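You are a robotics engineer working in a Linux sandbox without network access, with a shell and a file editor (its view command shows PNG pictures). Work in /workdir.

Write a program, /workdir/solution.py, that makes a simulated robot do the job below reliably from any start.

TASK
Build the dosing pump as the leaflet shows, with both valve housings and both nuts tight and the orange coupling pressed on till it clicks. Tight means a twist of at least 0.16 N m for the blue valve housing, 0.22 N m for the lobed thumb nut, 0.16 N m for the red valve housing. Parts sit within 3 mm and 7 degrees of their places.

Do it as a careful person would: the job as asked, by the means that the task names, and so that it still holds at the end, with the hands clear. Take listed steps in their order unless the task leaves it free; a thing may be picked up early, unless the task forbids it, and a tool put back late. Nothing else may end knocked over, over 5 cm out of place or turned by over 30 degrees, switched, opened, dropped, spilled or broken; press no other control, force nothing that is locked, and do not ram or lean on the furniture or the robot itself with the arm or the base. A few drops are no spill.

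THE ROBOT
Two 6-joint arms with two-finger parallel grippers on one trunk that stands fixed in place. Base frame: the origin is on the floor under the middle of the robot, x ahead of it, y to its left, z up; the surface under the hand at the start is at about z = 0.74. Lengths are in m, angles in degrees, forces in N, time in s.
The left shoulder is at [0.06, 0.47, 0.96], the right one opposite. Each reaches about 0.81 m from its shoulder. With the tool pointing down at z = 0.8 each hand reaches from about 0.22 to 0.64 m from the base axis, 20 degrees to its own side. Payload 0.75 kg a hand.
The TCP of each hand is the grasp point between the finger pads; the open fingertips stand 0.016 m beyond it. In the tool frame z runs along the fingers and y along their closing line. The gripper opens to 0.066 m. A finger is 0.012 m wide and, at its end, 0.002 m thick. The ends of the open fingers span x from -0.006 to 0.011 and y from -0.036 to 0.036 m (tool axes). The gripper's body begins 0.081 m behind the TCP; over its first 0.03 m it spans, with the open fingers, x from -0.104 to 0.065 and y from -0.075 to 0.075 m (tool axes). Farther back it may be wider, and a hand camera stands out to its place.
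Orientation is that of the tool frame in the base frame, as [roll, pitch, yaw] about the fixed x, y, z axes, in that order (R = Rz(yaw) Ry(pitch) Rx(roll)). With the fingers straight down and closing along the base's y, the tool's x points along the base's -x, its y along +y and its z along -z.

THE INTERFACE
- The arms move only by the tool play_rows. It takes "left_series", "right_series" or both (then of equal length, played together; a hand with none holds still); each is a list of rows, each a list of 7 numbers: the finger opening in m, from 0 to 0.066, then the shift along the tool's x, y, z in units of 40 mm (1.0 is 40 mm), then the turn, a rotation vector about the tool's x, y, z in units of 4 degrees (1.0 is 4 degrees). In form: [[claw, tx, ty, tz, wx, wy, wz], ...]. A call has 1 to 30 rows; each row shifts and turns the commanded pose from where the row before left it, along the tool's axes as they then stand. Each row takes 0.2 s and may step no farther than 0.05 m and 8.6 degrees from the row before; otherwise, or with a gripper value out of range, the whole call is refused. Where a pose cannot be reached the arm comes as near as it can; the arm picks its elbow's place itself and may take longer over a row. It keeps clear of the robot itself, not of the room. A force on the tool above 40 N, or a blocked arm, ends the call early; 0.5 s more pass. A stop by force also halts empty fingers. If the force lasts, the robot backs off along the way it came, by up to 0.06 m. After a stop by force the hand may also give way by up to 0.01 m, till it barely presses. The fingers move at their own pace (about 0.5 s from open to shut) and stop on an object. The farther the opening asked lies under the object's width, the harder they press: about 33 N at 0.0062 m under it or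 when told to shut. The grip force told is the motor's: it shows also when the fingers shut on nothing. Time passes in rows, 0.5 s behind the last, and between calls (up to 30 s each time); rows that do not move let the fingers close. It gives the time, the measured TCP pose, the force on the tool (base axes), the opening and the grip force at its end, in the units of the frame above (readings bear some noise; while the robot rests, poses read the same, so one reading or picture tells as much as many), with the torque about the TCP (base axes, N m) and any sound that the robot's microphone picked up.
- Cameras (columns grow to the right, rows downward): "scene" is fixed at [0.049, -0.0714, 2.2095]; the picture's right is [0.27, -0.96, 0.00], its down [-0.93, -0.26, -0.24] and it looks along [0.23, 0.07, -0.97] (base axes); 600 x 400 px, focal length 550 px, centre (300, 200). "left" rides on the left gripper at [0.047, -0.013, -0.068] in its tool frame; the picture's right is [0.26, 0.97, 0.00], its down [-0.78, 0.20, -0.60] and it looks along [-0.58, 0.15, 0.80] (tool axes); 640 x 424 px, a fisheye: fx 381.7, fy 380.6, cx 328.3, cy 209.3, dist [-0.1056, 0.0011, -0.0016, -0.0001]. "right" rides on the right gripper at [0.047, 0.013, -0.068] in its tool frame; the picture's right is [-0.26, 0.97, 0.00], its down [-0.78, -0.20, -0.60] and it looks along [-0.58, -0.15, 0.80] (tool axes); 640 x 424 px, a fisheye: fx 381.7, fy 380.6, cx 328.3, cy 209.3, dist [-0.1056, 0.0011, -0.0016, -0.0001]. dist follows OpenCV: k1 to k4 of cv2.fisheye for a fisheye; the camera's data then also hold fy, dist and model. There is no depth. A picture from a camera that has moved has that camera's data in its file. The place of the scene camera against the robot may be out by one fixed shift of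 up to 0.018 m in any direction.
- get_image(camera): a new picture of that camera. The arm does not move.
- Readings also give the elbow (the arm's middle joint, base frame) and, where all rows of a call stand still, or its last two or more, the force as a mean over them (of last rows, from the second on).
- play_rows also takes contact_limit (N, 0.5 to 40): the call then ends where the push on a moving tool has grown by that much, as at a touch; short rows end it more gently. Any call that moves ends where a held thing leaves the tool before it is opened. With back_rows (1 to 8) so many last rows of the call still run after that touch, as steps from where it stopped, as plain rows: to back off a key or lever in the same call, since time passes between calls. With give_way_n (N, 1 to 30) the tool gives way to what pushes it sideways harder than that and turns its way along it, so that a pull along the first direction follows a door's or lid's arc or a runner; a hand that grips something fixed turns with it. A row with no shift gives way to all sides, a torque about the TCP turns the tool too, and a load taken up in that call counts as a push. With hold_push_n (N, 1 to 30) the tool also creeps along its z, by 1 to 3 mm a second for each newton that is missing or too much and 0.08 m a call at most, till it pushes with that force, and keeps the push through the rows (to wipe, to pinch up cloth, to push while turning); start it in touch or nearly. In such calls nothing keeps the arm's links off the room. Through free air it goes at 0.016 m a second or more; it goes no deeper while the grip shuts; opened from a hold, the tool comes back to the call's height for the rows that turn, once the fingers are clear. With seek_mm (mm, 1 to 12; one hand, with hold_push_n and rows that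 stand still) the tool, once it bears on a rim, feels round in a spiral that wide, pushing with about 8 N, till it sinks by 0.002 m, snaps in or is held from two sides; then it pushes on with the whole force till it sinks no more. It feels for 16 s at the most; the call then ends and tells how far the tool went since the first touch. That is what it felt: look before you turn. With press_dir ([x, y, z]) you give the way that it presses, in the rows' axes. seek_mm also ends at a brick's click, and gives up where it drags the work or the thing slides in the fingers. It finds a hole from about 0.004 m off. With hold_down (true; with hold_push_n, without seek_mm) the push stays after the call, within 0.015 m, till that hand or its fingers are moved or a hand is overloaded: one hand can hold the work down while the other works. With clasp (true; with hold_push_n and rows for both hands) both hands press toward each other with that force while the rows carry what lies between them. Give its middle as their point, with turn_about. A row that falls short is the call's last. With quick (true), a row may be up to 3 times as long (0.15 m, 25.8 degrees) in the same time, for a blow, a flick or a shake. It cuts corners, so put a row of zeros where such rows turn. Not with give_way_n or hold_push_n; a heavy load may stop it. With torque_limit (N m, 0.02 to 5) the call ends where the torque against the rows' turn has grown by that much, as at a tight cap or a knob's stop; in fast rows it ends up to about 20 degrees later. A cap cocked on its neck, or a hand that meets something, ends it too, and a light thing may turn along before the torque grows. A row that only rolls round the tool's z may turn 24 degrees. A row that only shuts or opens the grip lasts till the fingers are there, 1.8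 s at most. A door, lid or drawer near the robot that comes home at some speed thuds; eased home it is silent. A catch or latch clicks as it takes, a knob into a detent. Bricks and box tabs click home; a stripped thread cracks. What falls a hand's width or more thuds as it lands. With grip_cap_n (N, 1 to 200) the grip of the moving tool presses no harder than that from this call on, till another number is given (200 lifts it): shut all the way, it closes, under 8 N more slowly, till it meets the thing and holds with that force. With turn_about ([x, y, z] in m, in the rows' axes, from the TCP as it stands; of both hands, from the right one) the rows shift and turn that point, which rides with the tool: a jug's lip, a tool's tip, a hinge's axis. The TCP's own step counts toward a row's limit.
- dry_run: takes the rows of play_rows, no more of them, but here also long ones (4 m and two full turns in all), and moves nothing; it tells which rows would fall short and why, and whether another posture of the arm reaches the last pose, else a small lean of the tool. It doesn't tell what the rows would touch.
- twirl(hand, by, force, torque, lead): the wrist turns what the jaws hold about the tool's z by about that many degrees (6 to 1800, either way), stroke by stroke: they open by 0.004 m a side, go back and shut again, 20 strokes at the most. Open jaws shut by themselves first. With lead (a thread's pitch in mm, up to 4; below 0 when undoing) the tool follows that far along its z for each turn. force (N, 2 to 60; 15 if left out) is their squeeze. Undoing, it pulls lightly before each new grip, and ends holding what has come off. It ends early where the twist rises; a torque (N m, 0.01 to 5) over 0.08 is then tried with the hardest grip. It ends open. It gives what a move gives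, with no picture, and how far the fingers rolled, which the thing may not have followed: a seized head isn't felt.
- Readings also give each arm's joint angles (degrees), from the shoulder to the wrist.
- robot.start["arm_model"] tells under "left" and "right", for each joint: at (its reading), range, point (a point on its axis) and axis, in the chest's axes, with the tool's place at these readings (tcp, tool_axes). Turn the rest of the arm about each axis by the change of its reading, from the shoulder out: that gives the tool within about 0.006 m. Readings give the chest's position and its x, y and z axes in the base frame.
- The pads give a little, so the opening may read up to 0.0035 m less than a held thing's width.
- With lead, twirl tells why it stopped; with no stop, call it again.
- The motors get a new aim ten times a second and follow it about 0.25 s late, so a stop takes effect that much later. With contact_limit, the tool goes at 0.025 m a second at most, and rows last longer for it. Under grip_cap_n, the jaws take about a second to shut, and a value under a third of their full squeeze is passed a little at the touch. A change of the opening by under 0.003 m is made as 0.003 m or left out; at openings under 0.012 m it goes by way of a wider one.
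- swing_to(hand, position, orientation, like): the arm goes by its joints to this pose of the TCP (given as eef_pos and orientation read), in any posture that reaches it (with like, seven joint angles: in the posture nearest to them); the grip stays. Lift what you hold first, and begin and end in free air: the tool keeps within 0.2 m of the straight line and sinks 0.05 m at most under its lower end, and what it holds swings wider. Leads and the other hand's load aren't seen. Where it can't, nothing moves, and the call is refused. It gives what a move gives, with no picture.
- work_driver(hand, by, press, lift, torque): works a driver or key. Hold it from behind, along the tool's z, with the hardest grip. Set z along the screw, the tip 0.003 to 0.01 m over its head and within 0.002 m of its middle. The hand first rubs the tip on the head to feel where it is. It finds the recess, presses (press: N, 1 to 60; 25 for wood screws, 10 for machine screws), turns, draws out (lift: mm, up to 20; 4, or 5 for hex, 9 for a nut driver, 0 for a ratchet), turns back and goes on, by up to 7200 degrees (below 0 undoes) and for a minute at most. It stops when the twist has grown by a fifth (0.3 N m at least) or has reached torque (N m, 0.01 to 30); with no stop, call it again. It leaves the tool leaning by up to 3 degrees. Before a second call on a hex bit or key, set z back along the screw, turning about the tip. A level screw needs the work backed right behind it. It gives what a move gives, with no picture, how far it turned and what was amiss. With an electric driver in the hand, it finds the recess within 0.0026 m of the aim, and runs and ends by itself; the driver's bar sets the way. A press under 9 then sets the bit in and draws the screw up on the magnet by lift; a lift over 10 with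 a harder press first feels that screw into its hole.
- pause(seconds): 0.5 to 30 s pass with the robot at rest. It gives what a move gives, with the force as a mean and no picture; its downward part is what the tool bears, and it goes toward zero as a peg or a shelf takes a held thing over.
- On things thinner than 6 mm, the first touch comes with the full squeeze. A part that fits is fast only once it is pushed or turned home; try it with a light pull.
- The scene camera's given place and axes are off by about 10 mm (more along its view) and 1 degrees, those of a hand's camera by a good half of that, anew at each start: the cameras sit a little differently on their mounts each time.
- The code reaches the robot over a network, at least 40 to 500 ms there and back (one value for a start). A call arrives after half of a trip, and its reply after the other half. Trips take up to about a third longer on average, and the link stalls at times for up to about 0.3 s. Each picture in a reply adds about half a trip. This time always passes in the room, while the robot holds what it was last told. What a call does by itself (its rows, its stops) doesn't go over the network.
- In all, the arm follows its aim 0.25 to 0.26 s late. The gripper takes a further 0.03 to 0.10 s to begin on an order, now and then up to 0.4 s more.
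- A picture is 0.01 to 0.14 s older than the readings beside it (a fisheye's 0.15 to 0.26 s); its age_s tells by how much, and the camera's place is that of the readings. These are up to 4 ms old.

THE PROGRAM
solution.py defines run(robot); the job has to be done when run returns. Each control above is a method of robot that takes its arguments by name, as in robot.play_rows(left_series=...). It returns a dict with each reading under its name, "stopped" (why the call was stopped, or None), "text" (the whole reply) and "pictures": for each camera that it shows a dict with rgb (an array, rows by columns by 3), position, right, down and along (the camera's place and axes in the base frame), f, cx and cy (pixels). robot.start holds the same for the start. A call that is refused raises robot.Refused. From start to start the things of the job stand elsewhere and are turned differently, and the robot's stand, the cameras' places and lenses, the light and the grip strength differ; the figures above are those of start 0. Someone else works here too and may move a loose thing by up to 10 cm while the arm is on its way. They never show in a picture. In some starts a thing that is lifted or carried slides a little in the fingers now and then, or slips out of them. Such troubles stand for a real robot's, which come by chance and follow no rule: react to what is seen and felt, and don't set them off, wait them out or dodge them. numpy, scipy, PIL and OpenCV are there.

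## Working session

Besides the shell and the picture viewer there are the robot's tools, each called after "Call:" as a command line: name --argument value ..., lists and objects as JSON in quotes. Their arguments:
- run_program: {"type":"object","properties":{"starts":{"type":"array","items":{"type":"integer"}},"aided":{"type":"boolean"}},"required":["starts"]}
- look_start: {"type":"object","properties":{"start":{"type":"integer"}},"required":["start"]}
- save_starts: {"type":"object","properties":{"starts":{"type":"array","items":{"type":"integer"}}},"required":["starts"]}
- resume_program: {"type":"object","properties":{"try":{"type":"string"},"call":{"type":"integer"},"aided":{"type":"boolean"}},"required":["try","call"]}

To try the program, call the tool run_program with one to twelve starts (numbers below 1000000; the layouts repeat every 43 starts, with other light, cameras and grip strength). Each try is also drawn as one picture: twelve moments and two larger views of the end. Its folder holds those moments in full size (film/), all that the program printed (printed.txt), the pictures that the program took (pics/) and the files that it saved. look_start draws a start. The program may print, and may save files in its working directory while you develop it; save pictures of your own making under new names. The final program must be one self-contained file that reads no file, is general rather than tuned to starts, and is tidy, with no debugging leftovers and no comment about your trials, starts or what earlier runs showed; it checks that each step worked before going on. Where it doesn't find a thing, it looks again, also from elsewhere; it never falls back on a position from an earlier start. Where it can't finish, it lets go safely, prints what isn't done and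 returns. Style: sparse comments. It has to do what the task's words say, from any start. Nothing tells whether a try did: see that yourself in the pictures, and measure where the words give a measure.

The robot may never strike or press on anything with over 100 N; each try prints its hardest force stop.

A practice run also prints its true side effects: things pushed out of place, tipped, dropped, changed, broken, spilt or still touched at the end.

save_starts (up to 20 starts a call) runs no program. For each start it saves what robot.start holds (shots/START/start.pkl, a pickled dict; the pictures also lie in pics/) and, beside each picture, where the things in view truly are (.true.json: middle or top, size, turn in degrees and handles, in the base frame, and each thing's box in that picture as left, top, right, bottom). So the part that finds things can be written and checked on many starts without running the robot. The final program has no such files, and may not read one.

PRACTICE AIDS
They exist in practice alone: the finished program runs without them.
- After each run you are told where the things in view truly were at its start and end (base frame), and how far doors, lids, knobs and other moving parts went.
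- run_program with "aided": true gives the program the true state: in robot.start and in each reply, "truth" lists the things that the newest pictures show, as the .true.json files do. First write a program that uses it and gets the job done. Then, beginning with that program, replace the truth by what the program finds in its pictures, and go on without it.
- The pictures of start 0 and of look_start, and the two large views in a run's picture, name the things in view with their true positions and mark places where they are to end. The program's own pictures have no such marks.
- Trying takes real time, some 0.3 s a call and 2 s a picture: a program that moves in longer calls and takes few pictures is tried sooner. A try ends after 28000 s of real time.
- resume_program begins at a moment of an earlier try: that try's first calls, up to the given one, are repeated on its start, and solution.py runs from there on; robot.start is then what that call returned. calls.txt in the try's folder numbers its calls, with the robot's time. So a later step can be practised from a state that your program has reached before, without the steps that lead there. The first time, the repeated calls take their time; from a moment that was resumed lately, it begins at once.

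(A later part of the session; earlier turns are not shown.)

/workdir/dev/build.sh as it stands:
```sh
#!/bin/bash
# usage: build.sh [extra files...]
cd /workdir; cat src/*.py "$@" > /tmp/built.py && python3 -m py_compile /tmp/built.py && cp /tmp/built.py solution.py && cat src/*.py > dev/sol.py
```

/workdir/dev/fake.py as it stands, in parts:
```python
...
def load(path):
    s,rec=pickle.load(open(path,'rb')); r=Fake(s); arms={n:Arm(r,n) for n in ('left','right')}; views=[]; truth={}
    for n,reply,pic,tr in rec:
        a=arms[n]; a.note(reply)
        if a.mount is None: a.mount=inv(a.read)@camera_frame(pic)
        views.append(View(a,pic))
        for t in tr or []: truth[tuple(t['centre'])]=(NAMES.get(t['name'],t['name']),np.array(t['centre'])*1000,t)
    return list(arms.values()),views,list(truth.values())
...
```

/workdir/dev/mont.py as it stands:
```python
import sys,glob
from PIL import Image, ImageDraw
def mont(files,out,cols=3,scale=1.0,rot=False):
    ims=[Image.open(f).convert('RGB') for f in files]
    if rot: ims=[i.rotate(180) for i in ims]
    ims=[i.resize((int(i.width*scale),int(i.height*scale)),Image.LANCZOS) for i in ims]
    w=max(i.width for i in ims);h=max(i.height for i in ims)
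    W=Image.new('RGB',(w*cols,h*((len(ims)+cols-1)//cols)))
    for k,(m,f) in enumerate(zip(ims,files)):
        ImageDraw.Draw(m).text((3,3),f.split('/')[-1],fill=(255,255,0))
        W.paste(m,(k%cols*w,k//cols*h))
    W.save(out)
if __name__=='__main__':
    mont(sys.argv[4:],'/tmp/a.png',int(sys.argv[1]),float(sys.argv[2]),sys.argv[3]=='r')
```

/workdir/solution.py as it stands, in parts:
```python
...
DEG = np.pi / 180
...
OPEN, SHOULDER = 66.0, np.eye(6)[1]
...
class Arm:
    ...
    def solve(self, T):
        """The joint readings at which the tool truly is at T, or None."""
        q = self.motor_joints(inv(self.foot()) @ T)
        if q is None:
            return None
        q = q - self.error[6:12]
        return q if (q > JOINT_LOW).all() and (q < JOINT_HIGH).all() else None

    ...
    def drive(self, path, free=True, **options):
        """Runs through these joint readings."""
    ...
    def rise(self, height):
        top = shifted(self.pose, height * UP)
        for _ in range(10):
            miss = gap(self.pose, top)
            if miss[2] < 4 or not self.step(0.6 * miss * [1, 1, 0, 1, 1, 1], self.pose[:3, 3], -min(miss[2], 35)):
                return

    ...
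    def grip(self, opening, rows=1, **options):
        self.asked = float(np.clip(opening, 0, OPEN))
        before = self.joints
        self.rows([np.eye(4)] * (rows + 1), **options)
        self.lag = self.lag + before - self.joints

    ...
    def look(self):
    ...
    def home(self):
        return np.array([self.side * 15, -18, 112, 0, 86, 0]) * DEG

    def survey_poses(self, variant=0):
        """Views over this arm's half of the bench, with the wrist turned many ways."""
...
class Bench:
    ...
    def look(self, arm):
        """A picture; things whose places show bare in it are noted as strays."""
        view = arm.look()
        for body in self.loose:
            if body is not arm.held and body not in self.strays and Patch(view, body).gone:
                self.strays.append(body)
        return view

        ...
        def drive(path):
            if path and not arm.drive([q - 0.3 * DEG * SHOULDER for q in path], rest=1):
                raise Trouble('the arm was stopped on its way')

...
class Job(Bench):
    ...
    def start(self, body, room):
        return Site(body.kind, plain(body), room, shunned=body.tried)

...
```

View /workdir/runs/068_start1089/film.png

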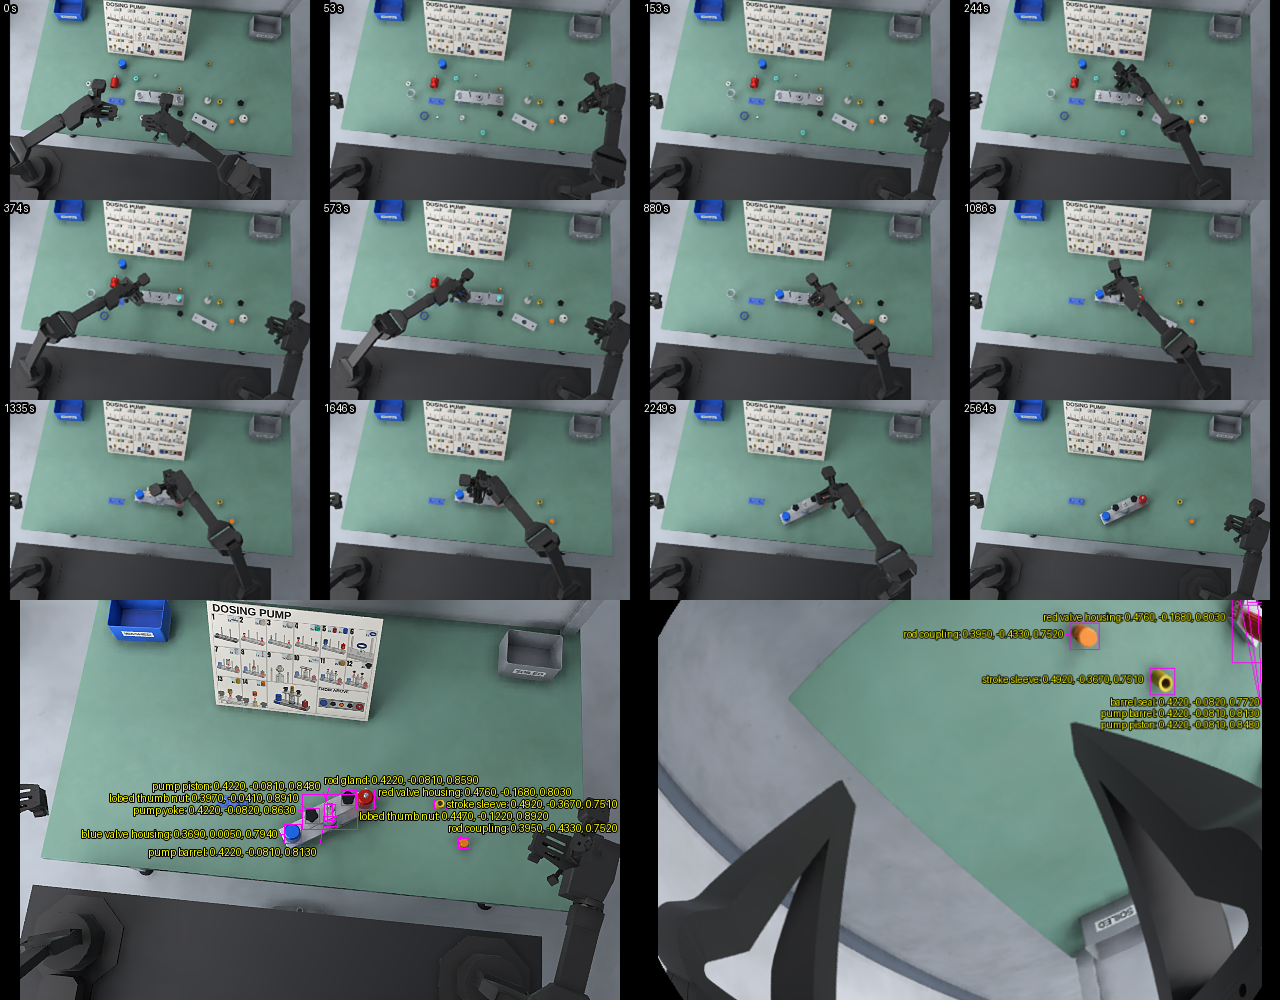

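View /workdir/runs/068_start1090/film.png

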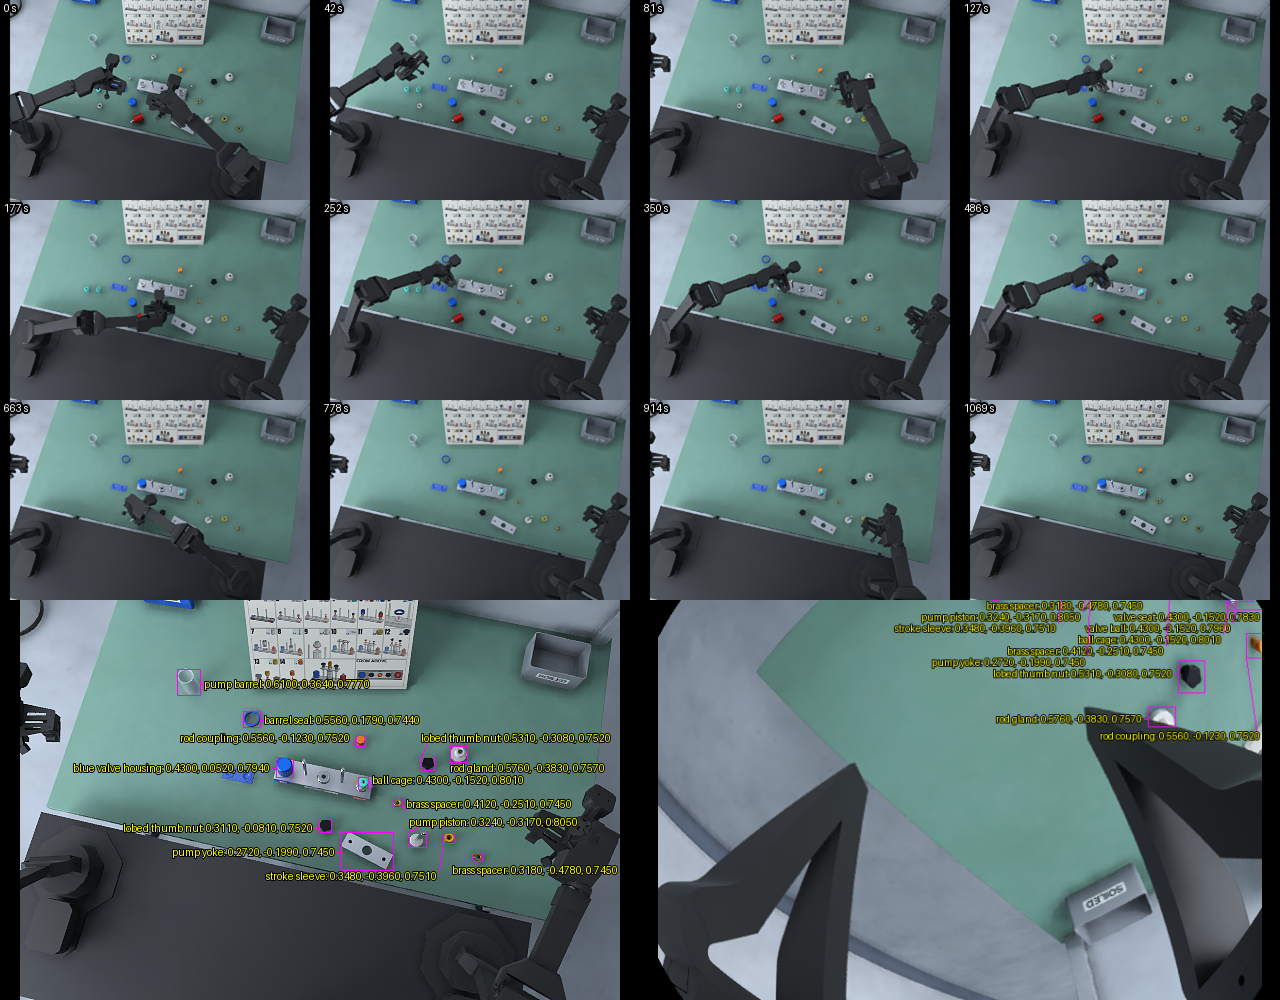

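View /workdir/runs/068_start1092/film.png

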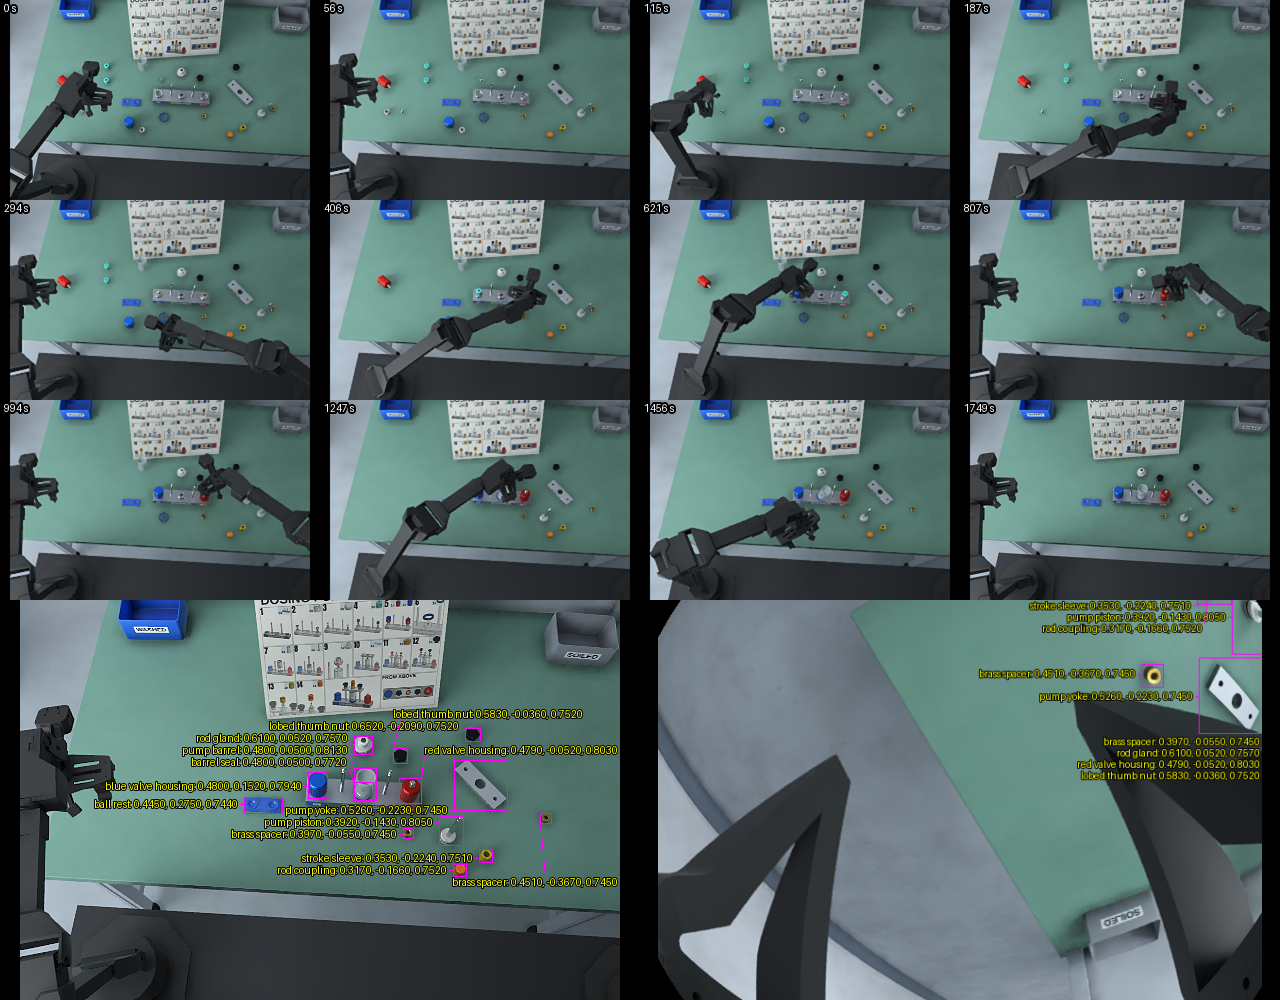

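```bash
cd /workdir; cat > dev/calls.py <<'E'
import sys
run,a,b=sys.argv[1],int(sys.argv[2]),int(sys.argv[3])
last=0;out=[]
for l in open(f'/workdir/runs/{run}/calls.txt'):
    w=l.split(); n,t=int(w[0]),float(w[1])
    if a<=n<=b:
        k={'play_rows':'','get_image':'I','dry_run':'d'}.get(w[3],w[3])
        out.append((f'[{n}@{t:.0f}]' if k=='I' else k or '%.1f'%(t-last))+(' '.join(w[4:])))
    last=t
print(' '.join(out))
E
python3 dev/calls.py 068_start1090 440 760; echo; python3 dev/calls.py 068_start1092 780 1052; echo; python3 dev/calls.py 068_start1089 1180 1757; find runs -name '*.png' | sed 's/\/[^/]*$//' | sort | uniq -c | sort -rn | head -5
```

```text
4.4 [441@669] 1.6 0.9 1.0 0.9 0.9 0.9 1.3 0.9 1.2 1.7 1.2 d 6.1 1.0 1.5 [457@693] 1.7 0.9 0.9 1.0 0.9 0.9 0.9 1.6 [466@703] 2.0 0.9 [469@706] d 4.1 1.6 1.5 0.9 1.1 1.3 0.9 d 3.1 1.4 1.3 [482@725] d 1.9 [485@729] d 2.5 [488@732] d 3.9 [491@737] d 3.6 [494@742] d 1.7 [497@745] d 2.3 [500@748] d 2.5 [503@752] d 2.3 [506@755] d 1.9 [509@758] d 2.7 [512@762] d 3.5 [515@766] d 2.1 [518@769] d 4.2 [521@774] d 2.9 d 1.9 1.1 [527@782] d 1.5 [530@784] d 2.3 [533@788] d 2.6 [536@791] d 2.3 [539@795] d 2.2 [542@798] d 2.7 [545@802] d 3.5 [548@806] d 2.2 [551@809] d 4.1 [554@814] d 2.9 d 1.9 [559@821] d 1.7 [562@823] d 2.3 [565@827] d 2.7 [568@831] d 2.3 [571@834] d 1.9 [574@837] d 2.8 [577@841] d 3.5 [580@845] d 2.0 [583@848] d 4.3 [586@854] d 2.7 d 1.9 [591@860] d 1.7 [594@862] d 2.3 [597@866] d 2.8 [600@870] d 2.3 [603@873] d 2.0 [606@876] d 2.7 [609@880] d 3.5 [612@884] d 1.9 [615@887] d 4.3 [618@892] d 2.9 d 4.3 [623@901] d 2.5 [626@905] d 4.0 [629@910] d 3.3 [632@914] d 1.7 [635@917] d 2.3 [638@920] d 2.5 [641@924] d 2.3 [644@927] d 1.8 [647@930] d 2.7 [650@934] d 3.6 [653@938] d 2.1 [656@942] d 4.1 [659@947] d 2.9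 d 1.9 [664@953] d 1.8 [667@956] d 2.3 [670@959] d 2.5 [673@963] d 2.3 [676@966] d 2.1 [679@969] d 2.7 [682@973] d 3.5 [685@978] d 2.1 [688@981] d 4.1 [691@986] d 2.9 d 1.9 [696@992] d 1.8 [699@995] d 2.3 [702@998] d 2.7 [705@1002] d 2.3 [708@1005] d 1.9 [711@1008] d 2.7 [714@1012] d 3.5 [717@1017] d 2.0 [720@1020] d 4.3 [723@1025] d 2.7 d 2.0 [728@1031] d 1.7 [731@1034] d 2.3 [734@1037] d 2.8 [737@1041] d 2.3 [740@1045] d 1.9 [743@1048] d 2.8 [746@1051] d 3.5 [749@1056] d 1.9 [752@1059] d 4.1 [755@1064] d 2.9 d 1.1

d 1.5 [782@1341] d 1.5 [785@1344] d 3.5 [788@1351] d 2.5 [791@1355] d 2.2 [794@1359] d 2.9 [797@1364] d 3.7 [800@1369] d 2.3 [803@1373] d 4.3 [806@1379] d 3.1 d 2.0 [811@1386] d 2.0 [814@1390] d 2.5 [817@1394] d 2.8 [820@1398] d 2.5 [823@1402] d 2.1 [826@1406] d 2.9 [829@1410] d 3.6 [832@1416] d 2.3 [835@1420] d 4.3 [838@1425] d 3.0 d 2.0 [843@1433] d 1.9 [846@1436] d 2.5 [849@1440] d 2.6 [852@1445] d 2.6 [855@1449] d 2.0 [858@1453] d 2.9 [861@1457] d 3.7 [864@1462] d 2.1 [867@1466] d 4.5 [870@1473] d 3.0 d 2.3 [875@1480] d 1.9 [878@1484] d 2.5 [881@1488] d 2.9 [884@1493] d 2.4 [887@1497] d 2.1 [890@1501] d 3.0 [893@1506] d 3.7 [896@1511] d 2.1 [899@1515] d 4.4 [902@1521] d 3.1 d 4.2 [907@1532] d 2.6 [910@1536] d 3.4 [913@1541] d 1.9 [916@1544] d 2.0 [919@1548] d 2.3 [922@1554] d 4.0 [925@1559] d 1.8 [928@1563] d 2.5 [931@1567] d 2.6 [934@1571] d 2.6 [937@1575] d 2.0 [940@1579] d 2.8 [943@1584] d 3.6 [946@1589] d 2.3 [949@1593] d 4.5 [952@1599] d 3.3 d 2.1 [957@1606] d 1.9 [960@1610] d 2.4 [963@1614] d 2.8 [966@1618] d 2.4 [969@1622] d 2.3 [972@1626] d 2.8 [975@1631] d 3.6 [978@1636] d 2.3 [981@1640] d 4.3 [984@1646] d 3.1 d 2.2 [989@1653] d 1.9 [992@1657] d 2.6 [995@1661] d 2.7 [998@1665] d 2.5 [1001@1670] d 2.1 [1004@1673] d 2.8 [1007@1678] d 3.8 [1010@1683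] d 2.1 [1013@1687] d 4.5 [1016@1694] d 3.1 d 2.2 [1021@1701] d 1.8 [1024@1705] d 2.4 [1027@1709] d 2.9 [1030@1714] d 2.5 [1033@1718] d 2.0 [1036@1722] d 2.8 [1039@1727] d 3.7 [1042@1733] d 2.0 [1045@1736] d 4.5 [1048@1743] d 1.3 d 3.1

1.1 3.3 [1182@1820] 3.3 4.1 0.8 1.1 3.4 [1188@1833] 3.3 3.5 0.9 1.1 3.2 [1194@1846] 3.5 [1196@1850] d 2.1 1.1 [1200@1856] d 1.3 [1203@1859] d 1.9 [1206@1863] d 2.5 [1209@1867] d 3.9 [1212@1872] d 3.4 [1215@1876] d 1.6 [1218@1879] d 2.2 [1221@1882] d 2.5 [1224@1886] d 2.3 [1227@1889] d 1.9 [1230@1892] d 2.7 [1233@1896] d 3.9 d 5.3 1.1 [1239@1908] 3.2 [1241@1912] d 1.7 1.5 [1245@1917] d 1.3 [1248@1921] d 5.3 d 3.7 [1253@1932] d 2.5 [1256@1936] d 3.8 [1259@1940] d 3.1 [1262@1944] d 1.6 [1265@1947] d 2.3 [1268@1950] d 2.5 [1271@1954] d 2.3 [1274@1957] d 1.9 [1277@1960] d 2.7 [1280@1964] d 3.4 [1283@1969] d 2.6 1.1 [1287@1974] 3.0 [1289@1978] d 1.2 1.3 0.9 0.9 0.8 1.3 1.0 1.1 1.5 [1300@1990] d 1.3 1.1 [1304@1994] d 1.3 [1307@1998] d 2.7 [1310@2003] d 1.3 [1313@2006] d 1.7 [1316@2010] d 1.7 [1319@2014] d 1.5 [1322@2017] d 2.3 [1325@2022] d 2.5 [1328@2025] d 3.8 [1331@2030] d 3.1 [1334@2034] d 1.7 [1337@2037] d 2.3 [1340@2040] d 2.4 [1343@2043] d 2.2 [1346@2046] d 1.9 [1349@2049] d 2.7 [1352@2053] d 3.4 [1355@2058] d 2.1 [1358@2061] d 4.1 [1361@2066] d 2.9 d 1.9 [1366@2072] d 1.7 [1369@2074] d 2.3 [1372@2078] d 2.5 [1375@2081] d 2.3 [1378@2084] d 1.8 [1381@2087] d 2.7 [1384@2091] d 3.5 [1387@2095] d 2.1 [1390@2098] d 4.2 [1393@2104] d 2.9 d 1.9 [1398@2110] d 1.6 [1401@2112] d 2.3 [1404@2116] d 2.4 [1407@2119] d 2.3 [1410@2122] d 2.0 [1413@2125] d 2.7 [1416@2129] d 3.5 [1419@2134] d 1.8 [1422@2136] d 4.4 [1425@2142] d 2.7 d 1.9 [1430@2148] d 1.7 [1433@2150] d 2.2 [1436@2154] d 2.7 [1439@2157] d 2.3 [1442@2160] d 1.9 [1445@2163] d 2.8 [1448@2167]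 d 3.5 [1451@2172] d 1.8 [1454@2174] d 4.3 [1457@2180] d 2.9 d 3.6 [1462@2188] d 2.5 [1465@2191] d 4.1 d 5.1 [1470@2202] d 1.3 [1473@2204] d 1.9 [1476@2207] d 5.0 d 4.3 [1481@2220] d 3.7 [1484@2225] d 1.3 [1487@2228] d 1.3 [1490@2230] d 3.4 [1493@2236] d 1.7 [1496@2239] d 2.2 [1499@2242] d 2.5 [1502@2246] d 2.3 [1505@2249] d 1.9 [1508@2252] d 2.6 [1511@2256] d 3.5 [1514@2261] d 2.1 [1517@2264] d 4.1 [1520@2270] d 2.9 d 1.9 [1525@2276] d 1.6 [1528@2279] d 2.3 [1531@2283] d 2.5 [1534@2286] d 2.2 [1537@2290] d 1.8 [1540@2293] d 2.6 [1543@2297] d 3.4 [1546@2302] d 2.1 [1549@2305] d 4.0 [1552@2310] d 2.8 d 1.9 [1557@2316] d 1.7 [1560@2319] d 2.3 [1563@2323] d 2.5 [1566@2327] d 2.3 [1569@2330] d 1.8 [1572@2333] d 2.7 [1575@2337] d 3.6 [1578@2342] d 1.9 [1581@2346] d 4.2 [1584@2351] d 2.7 d 2.0 [1589@2358] d 1.6 [1592@2361] d 2.3 [1595@2365] d 2.7 [1598@2369] d 2.3 [1601@2372] d 1.9 [1604@2376] d 2.7 [1607@2380] d 3.5 [1610@2385] d 1.9 [1613@2388] d 4.2 [1616@2394] d 2.9 d 3.5 [1621@2403] d 2.4 [1624@2406] d 3.9 [1627@2411] d 2.9 [1630@2415] d 1.7 [1633@2417] d 2.3 [1636@2420] d 2.5 [1639@2424] d 2.3 [1642@2427] d 1.9 [1645@2430] d 2.7 [1648@2433] d 3.5 [1651@2438] d 2.1 [1654@2441] d 4.1 [1657@2446] d 2.9 d 1.8 [1662@2452] d 1.7 [1665@2455] d 2.3 [1668@2458] d 2.5 [1671@2461] d 2.3 [1674@2465] d 1.9 [1677@2468] d 2.7 [1680@2471] d 3.5 [1683@2476] d 2.1 [1686@2478] d 4.1 [1689@2484] d 2.9 d 1.9 [1694@2490] d 1.6 [1697@2492] d 2.3 [1700@2496] d 2.4 [1703@2499] d 2.2 [1706@2502] d 1.9 [1709@2505] d 2.7 [1712@2509] d 3.5 [1715@2513] d 1.8 [1718@2516] d 4.3 [1721@2521] d 2.7 d 1.9 [1726@2527] d 1.7 [1729@2530] d 2.3 [1732@2533] d 2.6 [1735@2537] d 2.3 [1738@2540] d 1.9 [1741@2543] d 2.7 [1744@2547] d 3.4 [1747@2551] d 1.9 [1750@2554] d 4.3 [1753@2560] d 2.8 d 1.1
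     20 runs/016_start0
     15 runs/018_start0
      8 runs/017_start0
      3 runs/020_start0
      3 runs/019_start0
```

```bash
cd /workdir; python3 dev/calls.py 068_start1089 900 1206; echo; python3 dev/calls.py 068_start1092 660 790; cat dev/resurvey.py; sed -n 900,1075p solution.py
```

```text
0.9 5.9 [902@1316] 2.5 1.3 1.1 6.0 0.9 1.1 5.8 [910@1335] 2.5 1.3 0.8 0.9 1.6 6.3 0.8 0.9 1.0 5.7 [921@1358] 1.9 0.9 0.9 1.5 6.1 0.9 1.0 5.9 [930@1377] 1.7 0.9 1.1 6.7 0.8 1.1 5.9 [938@1396] 2.0 0.9 1.5 6.3 0.9 0.9 5.8 [946@1415] 2.2 7.3 0.8 0.9 5.8 [952@1432] 2.0 0.8 0.9 1.0 6.1 0.9 1.1 5.9 [961@1452] 2.1 1.0 1.7 0.8 0.9 1.2 1.7 0.9 [970@1462] d 4.6 1.1 1.4 [975@1472] 1.5 0.8 0.9 0.9 0.9 0.8 1.7 [983@1480] 1.7 [985@1482] d 5.7 [988@1489] 2.5 1.0 1.2 1.0 1.7 [994@1497] 5.0 3.1 0.8 0.9 1.3 [1000@1509] d 3.7 [1003@1515] 2.8 1.1 0.9 0.8 0.9 1.6 4.1 0.9 1.1 3.0 [1014@1532] 3.1 1.3 0.9 1.6 3.5 0.9 1.0 3.3 [1023@1548] 3.3 0.9 1.3 0.9 0.8 0.9 0.9 0.8 1.6 3.7 0.9 1.0 3.3 [1037@1569] 3.3 0.8 1.3 0.9 0.9 0.9 0.9 1.0 3.7 0.9 0.8 1.1 3.1 [1051@1589] 2.4 1.1 4.5 0.9 1.0 3.5 [1058@1603] 2.3 0.9 1.6 4.2 0.9 1.1 3.0 [1066@1618] 2.4 0.8 0.9 1.1 3.8 0.9 1.1 3.3 [1075@1633] 2.4 1.0 1.1 3.4 0.9 1.1 3.0 [1083@1646] 3.0 0.9 1.3 0.8 0.9 0.9 0.9 0.8 1.1 3.7 0.9 1.0 3.1 [1097@1666] 2.5 0.9 0.9 0.9 1.0 4.5 0.9 1.1 3.2 [1107@1682] 3.4 3.4 0.9 0.9 3.1 [1113@1694] 2.6 1.1 3.5 0.8 1.1 3.2 [1120@1707] 2.4 0.9 0.8 1.8 4.9 0.9 0.9 3.0 [1129@1723] 2.8 0.9 1.2 0.9 1.6 3.8 0.9 0.9 3.0 [1139@1740] 2.4 0.8 0.9 0.9 1.0 3.7 0.9 1.0 3.1 [1149@1755] 3.5 3.4 0.9 1.1 3.4 [1155@1768] 2.5 1.1 3.9 0.8 1.1 3.1 [1162@1781] 2.8 3.9 0.9 1.1 3.0 [1168@1793] 2.7 0.8 1.1 3.5 1.1 1.1 3.4 [1176@1808] 2.8 3.9 0.9 1.1 3.3 [1182@1820] 3.3 4.1 0.8 1.1 3.4 [1188@1833] 3.3 3.5 0.9 1.1 3.2 [1194@1846] 3.5 [1196@1850] d 2.1 1.1 [1200@1856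] d 1.3 [1203@1859] d 1.9 [1206@1863]

1.1 1.1 1.0 1.1 1.3 [665@1117] 2.0 [667@1120] d 5.3 [670@1127] d 2.8 [673@1132] d 2.5 [676@1136] 1.6 1.7 1.0 1.2 4.0 17.1 [683@1163] 4.5 17.1 [686@1186] 2.3 1.3 [689@1190] d 2.9 [692@1195] d 3.0 [695@1200] 2.0 1.7 d 6.9 [700@1212] 1.8 1.0 1.1 1.0 1.1 1.4 1.2 1.3 1.6 1.5 d 5.2 d 4.6 1.7 1.4 [717@1240] d 1.4 [720@1244] d 1.7 [723@1248] d 4.3 [726@1255] d 4.0 [729@1262] d 2.7 [732@1266] d 3.2 [735@1271] d 1.9 [738@1274] d 2.6 [741@1278] d 3.1 [744@1286] d 3.1 [747@1291] d 1.9 [750@1294] d 2.7 [753@1298] d 3.2 [756@1306] d 2.1 d 3.1 1.2 [762@1315] d 1.4 [765@1318] d 1.5 [768@1320] d 3.2 d 1.6 [773@1329] d 2.4 [776@1333] d 3.3 [779@1338] d 1.5 [782@1341] d 1.5 [785@1344] d 3.5 [788@1351] d 2.5
# redoes the ground map of the batch's surveys with the present code
from fake import *
import json,glob
for s in range(1,13):
    run=f'/workdir/runs/034_start{s}'; d=pickle.load(open(run+'/ck_survey.pkl','rb')); arms=[]
    for st in d['arms']:
        a=Arm.__new__(Arm); a.__dict__.update(st); arms.append(a)
    pics=sorted([p for p in glob.glob(run+'/pics/*.png') if not p.split('/')[-1].startswith('000')],key=lambda p:int(p.split('/')[-1].split('_')[0]))
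    ns=[json.loads(l)[0] for l in open(run+'/truth.jsonl')]; views=[]
    for p,n in zip(pics,ns):
        if n>d['n']: break
        pic=json.load(open(p[:-4]+'.json')); pic['rgb']=cv2.imread(p)[...,::-1].copy(); arm=arms['right' in p.split('/')[-1]]
        arm.read=camera_frame(pic)@inv(arm.mount); arm.joints=arm.motor_joints(arm.read); arm.opening=66; views.append(View(arm,pic))
    d['job']['ground']=clutter(bare_mat(views),[Body(*b[:2]) for b in d['loose']+[d['base']]]); pickle.dump(d,open(f'/workdir/dev/sv{s}.pkl','wb'))
# kind: how many there are, their colour
STOCK = {'cage': (2, 'teal'), 'coupling': (1, 'orange'), 'sleeve': (1, 'yellow'), 'spacer': (2, 'yellow'),
         'nut': (2, 'dark'), 'seal': (1, 'blue'), 'blue': (1, 'blue'), 'red': (1, 'red'), 'base': (1, 'pale'),
         'yoke': (1, 'pale'), 'gland': (1, 'pale'), 'piston': (1, 'pale'), 'barrel': (1, 'clear'),
         'seat': (2, 'pale'), 'ball': (2, 'pale')}
NAMES = {kind: kind + ' housing' * (kind in ('blue', 'red')) for kind in STOCK}
LANDMARKS = ('cage', 'coupling', 'sleeve', 'spacer', 'nut', 'seal', 'gland', 'seat')
# The leans at which a thing that has fallen can come to rest, besides upright.
LEANS = {'seat': (90, 180), 'cage': (90, 180), 'blue': (90, 180), 'red': (90, 180), 'coupling': (90, 180),
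         'barrel': (90,), 'spacer': (90,), 'sleeve': (90,), 'piston': (96.4,), 'gland': (90, 118.4, 180), 'nut': (64, 90, 180)}
FLAT = np.array([15, 15, 0.01, 1e-4, 1e-4, 0.3])


def standing(p, yaw=0.0):
    return frame((p[0], p[1], TABLE), rot_z(yaw))


def lying(kind, p, yaw, lean=90 * DEG):
    shape, axes = SHAPES[kind], rot_z(yaw) @ rot_y(lean)
    heart = axes[:, 2] * min(shape.height / 2, 25)
    return frame((p[0] - heart[0], p[1] - heart[1], TABLE - (shape.corners @ axes[2]).min()), axes)


def fallen(kind, p):
    """The poses other than upright in which a thing can rest at p."""
    return [lying(kind, p, yaw * DEG, lean * DEG) for lean in LEANS.get(kind, ())
            for yaw in range(0, 360 if lean < 180 else 1, 10 if kind == 'piston' else 20)]


class Patch:
    """How well a thing's silhouette agrees with the colours of one picture."""

    def __init__(self, view, body):
        self.share = self.score = self.weight = self.clear = self.own = 0.0
        self.gone = False
        uv = view.project(apply(body.pose, body.shape.corners))
        if not view.within(view.project(body.middle), -30):
            return
        band = int(np.clip(4 / view.scale(body.middle), 3, 12))
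        origin = np.int32(uv.min(0)) - band - 2
        size = np.int32(uv.max(0)) + band + 3 - origin
        shape = np.zeros(size[::-1], np.uint8)
        prisms = body.shape.prisms[:1] if body.kind in ('red', 'base') else body.shape.prisms
        for prism in prisms:
            view.paint(shape, apply(body.pose, prism.corners), origin, bent=len(prism.poly) == 4)
        if body.kind == 'seal':
            holes = [np.zeros_like(shape) for _ in range(2)]
            for hole, z in zip(holes, (1, body.shape.height - 1)):
                view.paint(hole, apply(body.pose, body.shape.marks[0] * [1, 1, 0] + z * UP), origin)
            shape &= 1 - (holes[0] & holes[1])
        around = cv2.dilate(shape, cv2.getStructuringElement(cv2.MORPH_ELLIPSE, (2 * band + 1,) * 2)) > shape
        open_, own, mat = (crop(m, origin, size) for m in
                           (~view.hidden, view.colour[STOCK[body.kind][1]], view.colour['mat']))
        inside, around = (shape > 0) & open_, around & open_
        if inside.sum() < 15 or around.sum() < 15:
            return
        self.share, self.clear, self.own = inside.sum() / shape.sum(), mat[around].mean(), own[inside].mean()
        self.score = (self.own + 1 - mat[inside].mean()) / 2 - own[around].mean() - 0.3 * (1 - self.clear)
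        self.gone = self.share > 0.7 and self.own < 0.12 and mat[inside].mean() > 0.6 and view.scale(body.middle) < 0.9
        self.weight = self.share ** 2 / view.scale(body.middle) if self.share > 0.4 else 0.0


def crop(mask, origin, size):
    out = np.zeros(size[::-1], bool)
    low, high = np.maximum(origin, 0), np.minimum(origin + size, mask.shape[::-1])
    if (high > low).all():
        out[low[1] - origin[1]:high[1] - origin[1], low[0] - origin[0]:high[0] - origin[0]] = \
            mask[low[1]:high[1], low[0]:high[0]]
    return out


def best_views(views, body, count):
    return sorted(views, key=lambda view: -Patch(view, body).weight)[:count]


def agreement(views, body):
    """The silhouette's score over the pictures, minding most those in which nothing is in the way."""
    patches = [Patch(view, body) for view in views]
    weight = np.array([p.weight * (0.15 + p.clear) for p in patches])
    return weight @ [p.score for p in patches] / (weight.sum() + 0.05)


def climb(views, body, steps):
    """Slides and turns the thing on the bench to where its silhouette agrees best."""
    views = best_views(views, body, 5)
    moves = [np.eye(6)[0], np.eye(6)[1]]
    if body.kind in ('base', 'yoke') or is_lying(body.pose):
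        moves.append(np.eye(6)[5] / max(body.shape.radius, body.shape.height / 3))
    best = agreement(views, body)
    for step in steps:
        for _ in range(8):
            before = best
            for move in moves:
                for sign in (1, -1):
                    middle = frame(body.middle)
                    trial = Body(body.kind, nudged(middle, sign * step * move) @ inv(middle) @ body.pose)
                    score = agreement(views, trial)
                    if score > best:
                        best, body.pose = score, trial.pose
                        break
            if best == before:
                break
    return best


def mat_at_barb(views, body):
    """How much of the mat shows where the red housing's barb would be."""
    barb = apply(body.pose, np.linspace(54, 66, 7)[:, None] * UP)
    return np.mean([view.pick(view.colour['mat'], view.project(barb)) for view in best_views(views, body, 4)])


def refine(views, body, others):
    """Fits a thing on the bench to its edges; tells how well they agree."""
    def support(pose):
        return np.mean([Sight.of(view, Body(body.kind, pose), 2.5, others).support(pose) for view in views])

    views = best_views(views, body, 4)
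    doubt = FLAT * [0.4, 0.4, 1, 1, 1, 1 if body.kind in ('nut', 'yoke') or is_lying(body.pose) else 1e-3]
    spins = np.arange(0, 72, 12) * DEG if body.kind == 'nut' else [0]
    probes = [Body(body.kind, body.pose @ frame(R=rot_z(spin))) for spin in spins]
    for probe in probes:
        fit(views, probe, doubt, others, (8, 4, 2.5))
    body.pose = max((probe.pose for probe in probes), key=support)
    return support(body.pose)


def way_up(views, body, others):
    """Finds in which way a thing that may have fallen has come to rest; tells how well its edges agree."""
    upright = Body(body.kind, standing(body.middle))
    poses = [match(view, upright, others, FLAT * [0.3, 0.3, 1, 1, 1, 1], 24)[2] for view in best_views(views, upright, 3)]
    poses += [b.pose for view in views for _, b in guesses(view, body.kind)
              if length(b.middle - body.middle) < 100 and all(apart(b, other) for other in others)]
    probes = [Body(body.kind, pose) for pose in [body.pose, upright.pose, *poses, *fallen(body.kind, body.middle)]]
    distinct, ranked = [], []
    for probe in sorted(probes, key=lambda probe: -climb(views, probe, (4, 1.5))):
        if len(distinct) < 8 and all(length(probe.pose[:3, 2] - axis) > 0.35 for axis in distinct):
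            distinct.append(probe.pose[:3, 2])
            refine(views, probe, others)
            alone = {view: Body(body.kind, probe.pose) for view in views}
            support = np.mean([fit([v], b, spread(0.7, 0.3), others, (4, 2.5))[0].support(b.pose) for v, b in alone.items()])
            # The few edges of an upturned seat fit an upright one too.
            handicap = 0.4 * (body.kind == 'seat' and probe.pose[2, 2] < -0.9)
            ranked.append((support + agreement(views, probe) - handicap, support, probe.pose))
    _, support, body.pose = max(ranked, key=front)
    return support


def guesses(view, kind, anyhow=False):
    """Places where a patch of the picture might be a thing of this kind, with their scores."""
    shape = SHAPES[kind]
    mask = cv2.morphologyEx(np.uint8(view.colour[STOCK[kind][1]] & ~view.hidden), cv2.MORPH_CLOSE, np.ones((3, 3)))
    out = []
    for contour in cv2.findContours(mask, cv2.RETR_LIST, cv2.CHAIN_APPROX_NONE)[0]:
        moments = cv2.moments(contour)
        if moments['m00'] < 25 or cv2.contourArea(contour, True) > 0:
            continue
        z = TABLE + {'base': 20, 'red': 21, 'piston': 40}.get(kind, shape.height / 2)
        p = view.ground(np.array([moments['m10'], moments['m01']]) / moments['m00'], z)
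        area = moments['m00'] * view.scale(p) ** 2 / shape.area
        if not (172 < p[0] < 850 and abs(p[1]) < 750 and 0.25 < area < 3):
            continue
        rim = view.ground(contour[:, 0], z)[:, :2]
        if kind in ('base', 'yoke'):
            centre, sides, angle = cv2.minAreaRect(np.float32(rim))
            yaw = wrap(2 * (angle * DEG + (sides[0] > sides[1]) * np.pi / 2)) / 2
            poses = [standing(centre, yaw)] + [standing(p, yaw * DEG) for yaw in range(-75, 91, 15)]
        elif kind == 'red':
            poses = [standing(p)] + [lying(kind, p, yaw * DEG) for yaw in range(0, 180, 15)]
        elif kind == 'piston':
            foot = view.ground(contour[:, 0], TABLE)
            near = foot[length(foot - view.eye).argmin()]
            poses = [standing(near + shape.radius * unit((near - view.eye) * [1, 1, 0]))]
        else:
            poses = [standing(p)]
        for group in filter(None, (poses, anyhow and fallen(kind, p))):
            body = max((Body(kind, pose) for pose in group), key=lambda b: Patch(view, b).score)
```

```bash
cd /workdir; cp solution.py sol_068.py; cat > dev/m_probe.py <<'E'


def run(robot):
    import pickle
    print(robot.start['text'][:1500])
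    pickle.dump(robot.start, open('start.pkl', 'wb'))
    robot.get_image(camera='scene')
    job = Job(robot)
    views = []
    for arm in job.arms[::-1]:
        views.append(arm.look())
    for arm in job.arms:
        if abs(arm.joints - arm.home()).max() > 5 * DEG:
            for _ in range(2):
                arm.rise(35)
                views.append(arm.look())
            arm.rise(50)
            arm.grip(OPEN)
    for arm in job.arms:
        arm.drive([arm.home()])
    for arm in job.arms:
        for T in arm.survey_poses(0):
            arm.drive([arm.solve(T)], rest=3)
            views.append(arm.look())
        arm.drive([arm.home()])
    for arm in job.arms:
        arm.robot, arm.reply = None, None
    pickle.dump([(v.arm.name, v.joints, v.opening) for v in views], open('views.pkl', 'wb'))
    pickle.dump([a.__dict__ for a in job.arms], open('arms.pkl', 'wb'))
E
dev/build.sh dev/m_probe.py
```

```text
(no output)
```

Call:
resume_program --try "068_start1089" --call 1194

```text
start 1089: the program ran to its end; ended at 1937 s after 55 calls; force stops 0; side effects: none; picture: runs/069_start1089/film.png
truly, at the start (base frame, m): valve seat middle [0.368, 0.028, 0.75], turned -32.0 degrees; valve ball middle [0.605, -0.017, 0.748], turned 136.0 degrees; ball cage middle [0.302, -0.086, 0.751], turned 35.0 degrees; brass spacer middle [0.544, -0.151, 0.745], turned -35.0 degrees; valve seat middle [0.523, 0.333, 0.75], turned 45.0 degrees; valve ball middle [0.359, 0.155, 0.748], turned -83.0 degrees; ball cage middle [0.575, 0.085, 0.751], turned 159.0 degrees; brass spacer middle [0.701, -0.298, 0.745], turned -31.0 degrees; barrel seal middle [0.361, 0.226, 0.744], turned -122.0 degrees; pump barrel middle [0.458, 0.295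, 0.777], turned 139.0 degrees; pump piston middle [0.493, -0.304, 0.805], turned -35.0 degrees; rod gland middle [0.416, -0.493, 0.757], turned -57.0 degrees; pump yoke middle [0.379, -0.294, 0.745], turned -112.0 degrees; stroke sleeve middle [0.492, -0.367, 0.751], turned -47.0 degrees; blue valve housing middle [0.646, 0.165, 0.765], turned -101.0 degrees; lobed thumb nut middle [0.409, -0.165, 0.752], turned -79.0 degrees
truly, at the end (base frame, m): barrel seal middle [0.424, -0.08, 0.772], turned 176.0 degrees; pump barrel middle [0.423, -0.08, 0.813], turned -139.0 degrees; pump piston middle [0.423, -0.08, 0.847], turned 40.0 degrees; rod gland middle [0.423, -0.08, 0.859], turned -50.0 degrees; pump yoke middle [0.424, -0.08, 0.863], turned -60.0 degrees; stroke sleeve middle [0.492, -0.367, 0.751], turned -47.0 degrees; blue valve housing middle [0.372, 0.008, 0.794], turned -63.0 degrees; lobed thumb nut middle [0.399, -0.039, 0.891], turned -10.0 degrees; red valve housing middle [0.476, -0.168, 0.803], turned -162.0 degrees; lobed thumb nut middle [0.448, -0.121, 0.892], turned -119.0 degrees; rod coupling middle [0.395, -0.433, 0.752], turned -43.0 degrees
taken
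```

```bash
cd /workdir; ls runs/069_start1089 runs/069_start1089/pics runs/069_start1089/film | head -120 | tr '\n' ' '; python3 - <<'E'
import pickle
s=pickle.load(open('/workdir/runs/069_start1089/start.pkl','rb'))
print({k:v for k,v in s.items() if k.startswith('right')})
E
```

```text
runs/069_start1089: arms.pkl calls.txt film film.png pics printed.txt solution.py start.pkl views.pkl  runs/069_start1089/film: 00_0s.png 01_53s.png 02_122s.png 03_193s.png 04_302s.png 05_463s.png 06_710s.png 07_880s.png 08_1086s.png 09_1335s.png 10_1646s.png 11_1937s.png  runs/069_start1089/pics: 1261_right.json 1261_right.png 1262_scene.json 1262_scene.png 1263_right.json 1263_right.png 1264_left.json 1264_left.png 1267_right.json 1267_right.png 1269_right.json 1269_right.png 1276_left.json 1276_left.png 1278_left.json 1278_left.png 1280_left.json 1280_left.png 1282_left.json 1282_left.png 1284_left.json 1284_left.png 1286_left.json 1286_left.png 1288_left.json 1288_left.png 1290_left.json 1290_left.png 1292_left.json 1292_left.png 1294_left.json 1294_left.png 1297_right.json 1297_right.png 1299_right.json 1299_right.png 1301_right.json 1301_right.png 1303_right.json 1303_right.png 1305_right.json 1305_right.png 1307_right.json 1307_right.png 1309_right.json 1309_right.png 1311_right.json 1311_right.png 1313_right.json 1313_right.png 1315_right.json 1315_right.png {'right_eef_pos': [0.4668, -0.0072, 0.8887], 'right_orientation': [-179.5, 27.8, -86.6], 'right_wrist_force': [-13.9, -6.9, -6.6], 'right_moment': [-1.09, -0.78, -0.82], 'right_grip_width': 0.0418, 'right_gripper_force': 0.1, 'right_joint angles': [42.0, 46.4, 0.0, 54.9, 23.9, 62.3, -59.4], 'right_elbow': [0.2521, -0.297, 1.124]}
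```

View /workdir/runs/069_start1089/film.png

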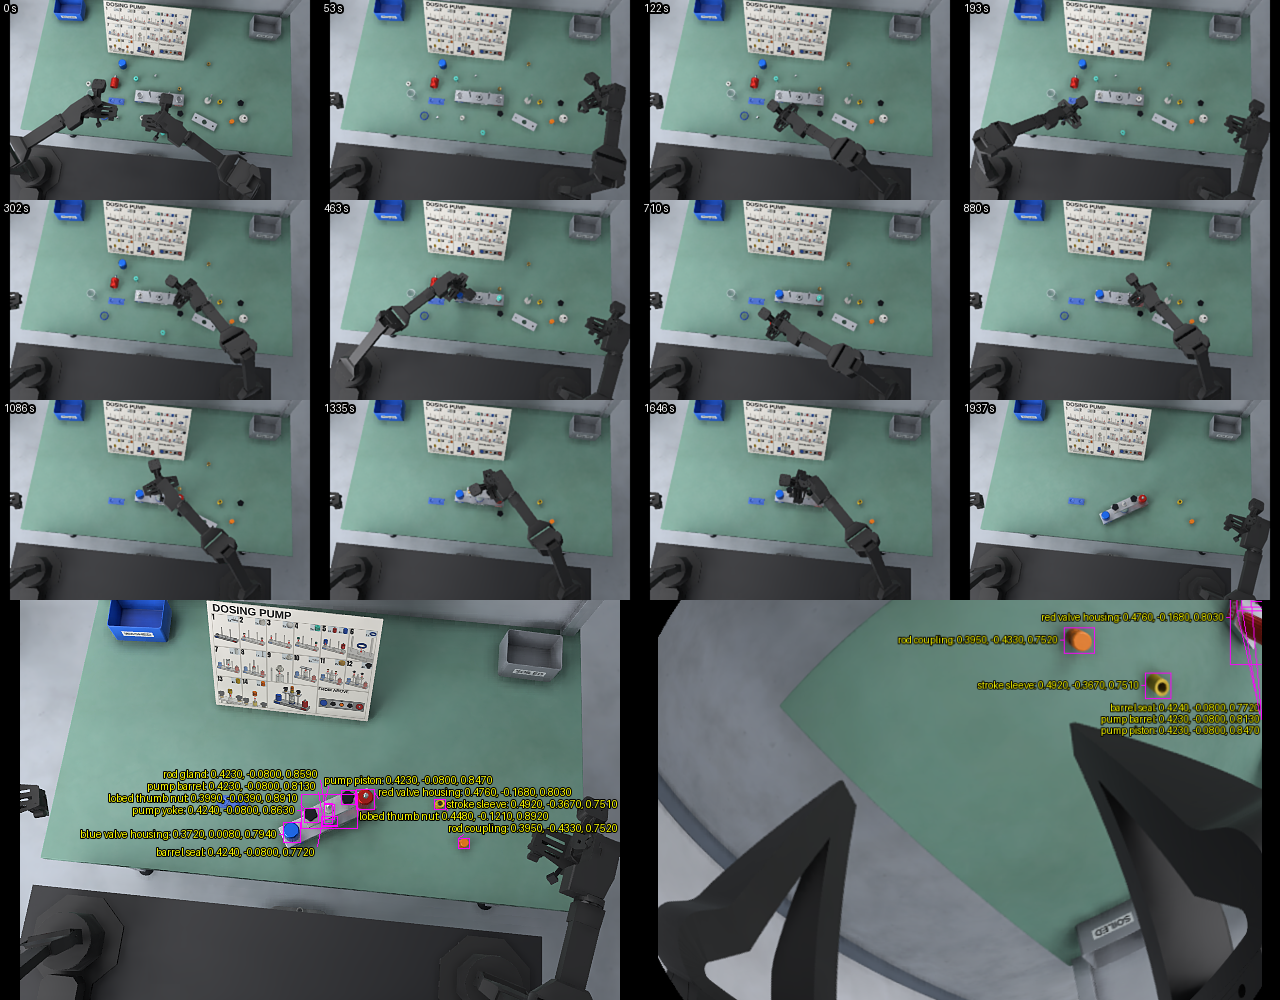

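```bash
cd /workdir; P=runs/069_start1089/pics; python3 dev/mont.py 3 0.85 n $P/1261_right.png $P/1262_scene.png $P/1263_right.png $P/1267_right.png $P/1269_right.png runs/069_start1089/film/10_1646s.png
```

```text
(no output)
```

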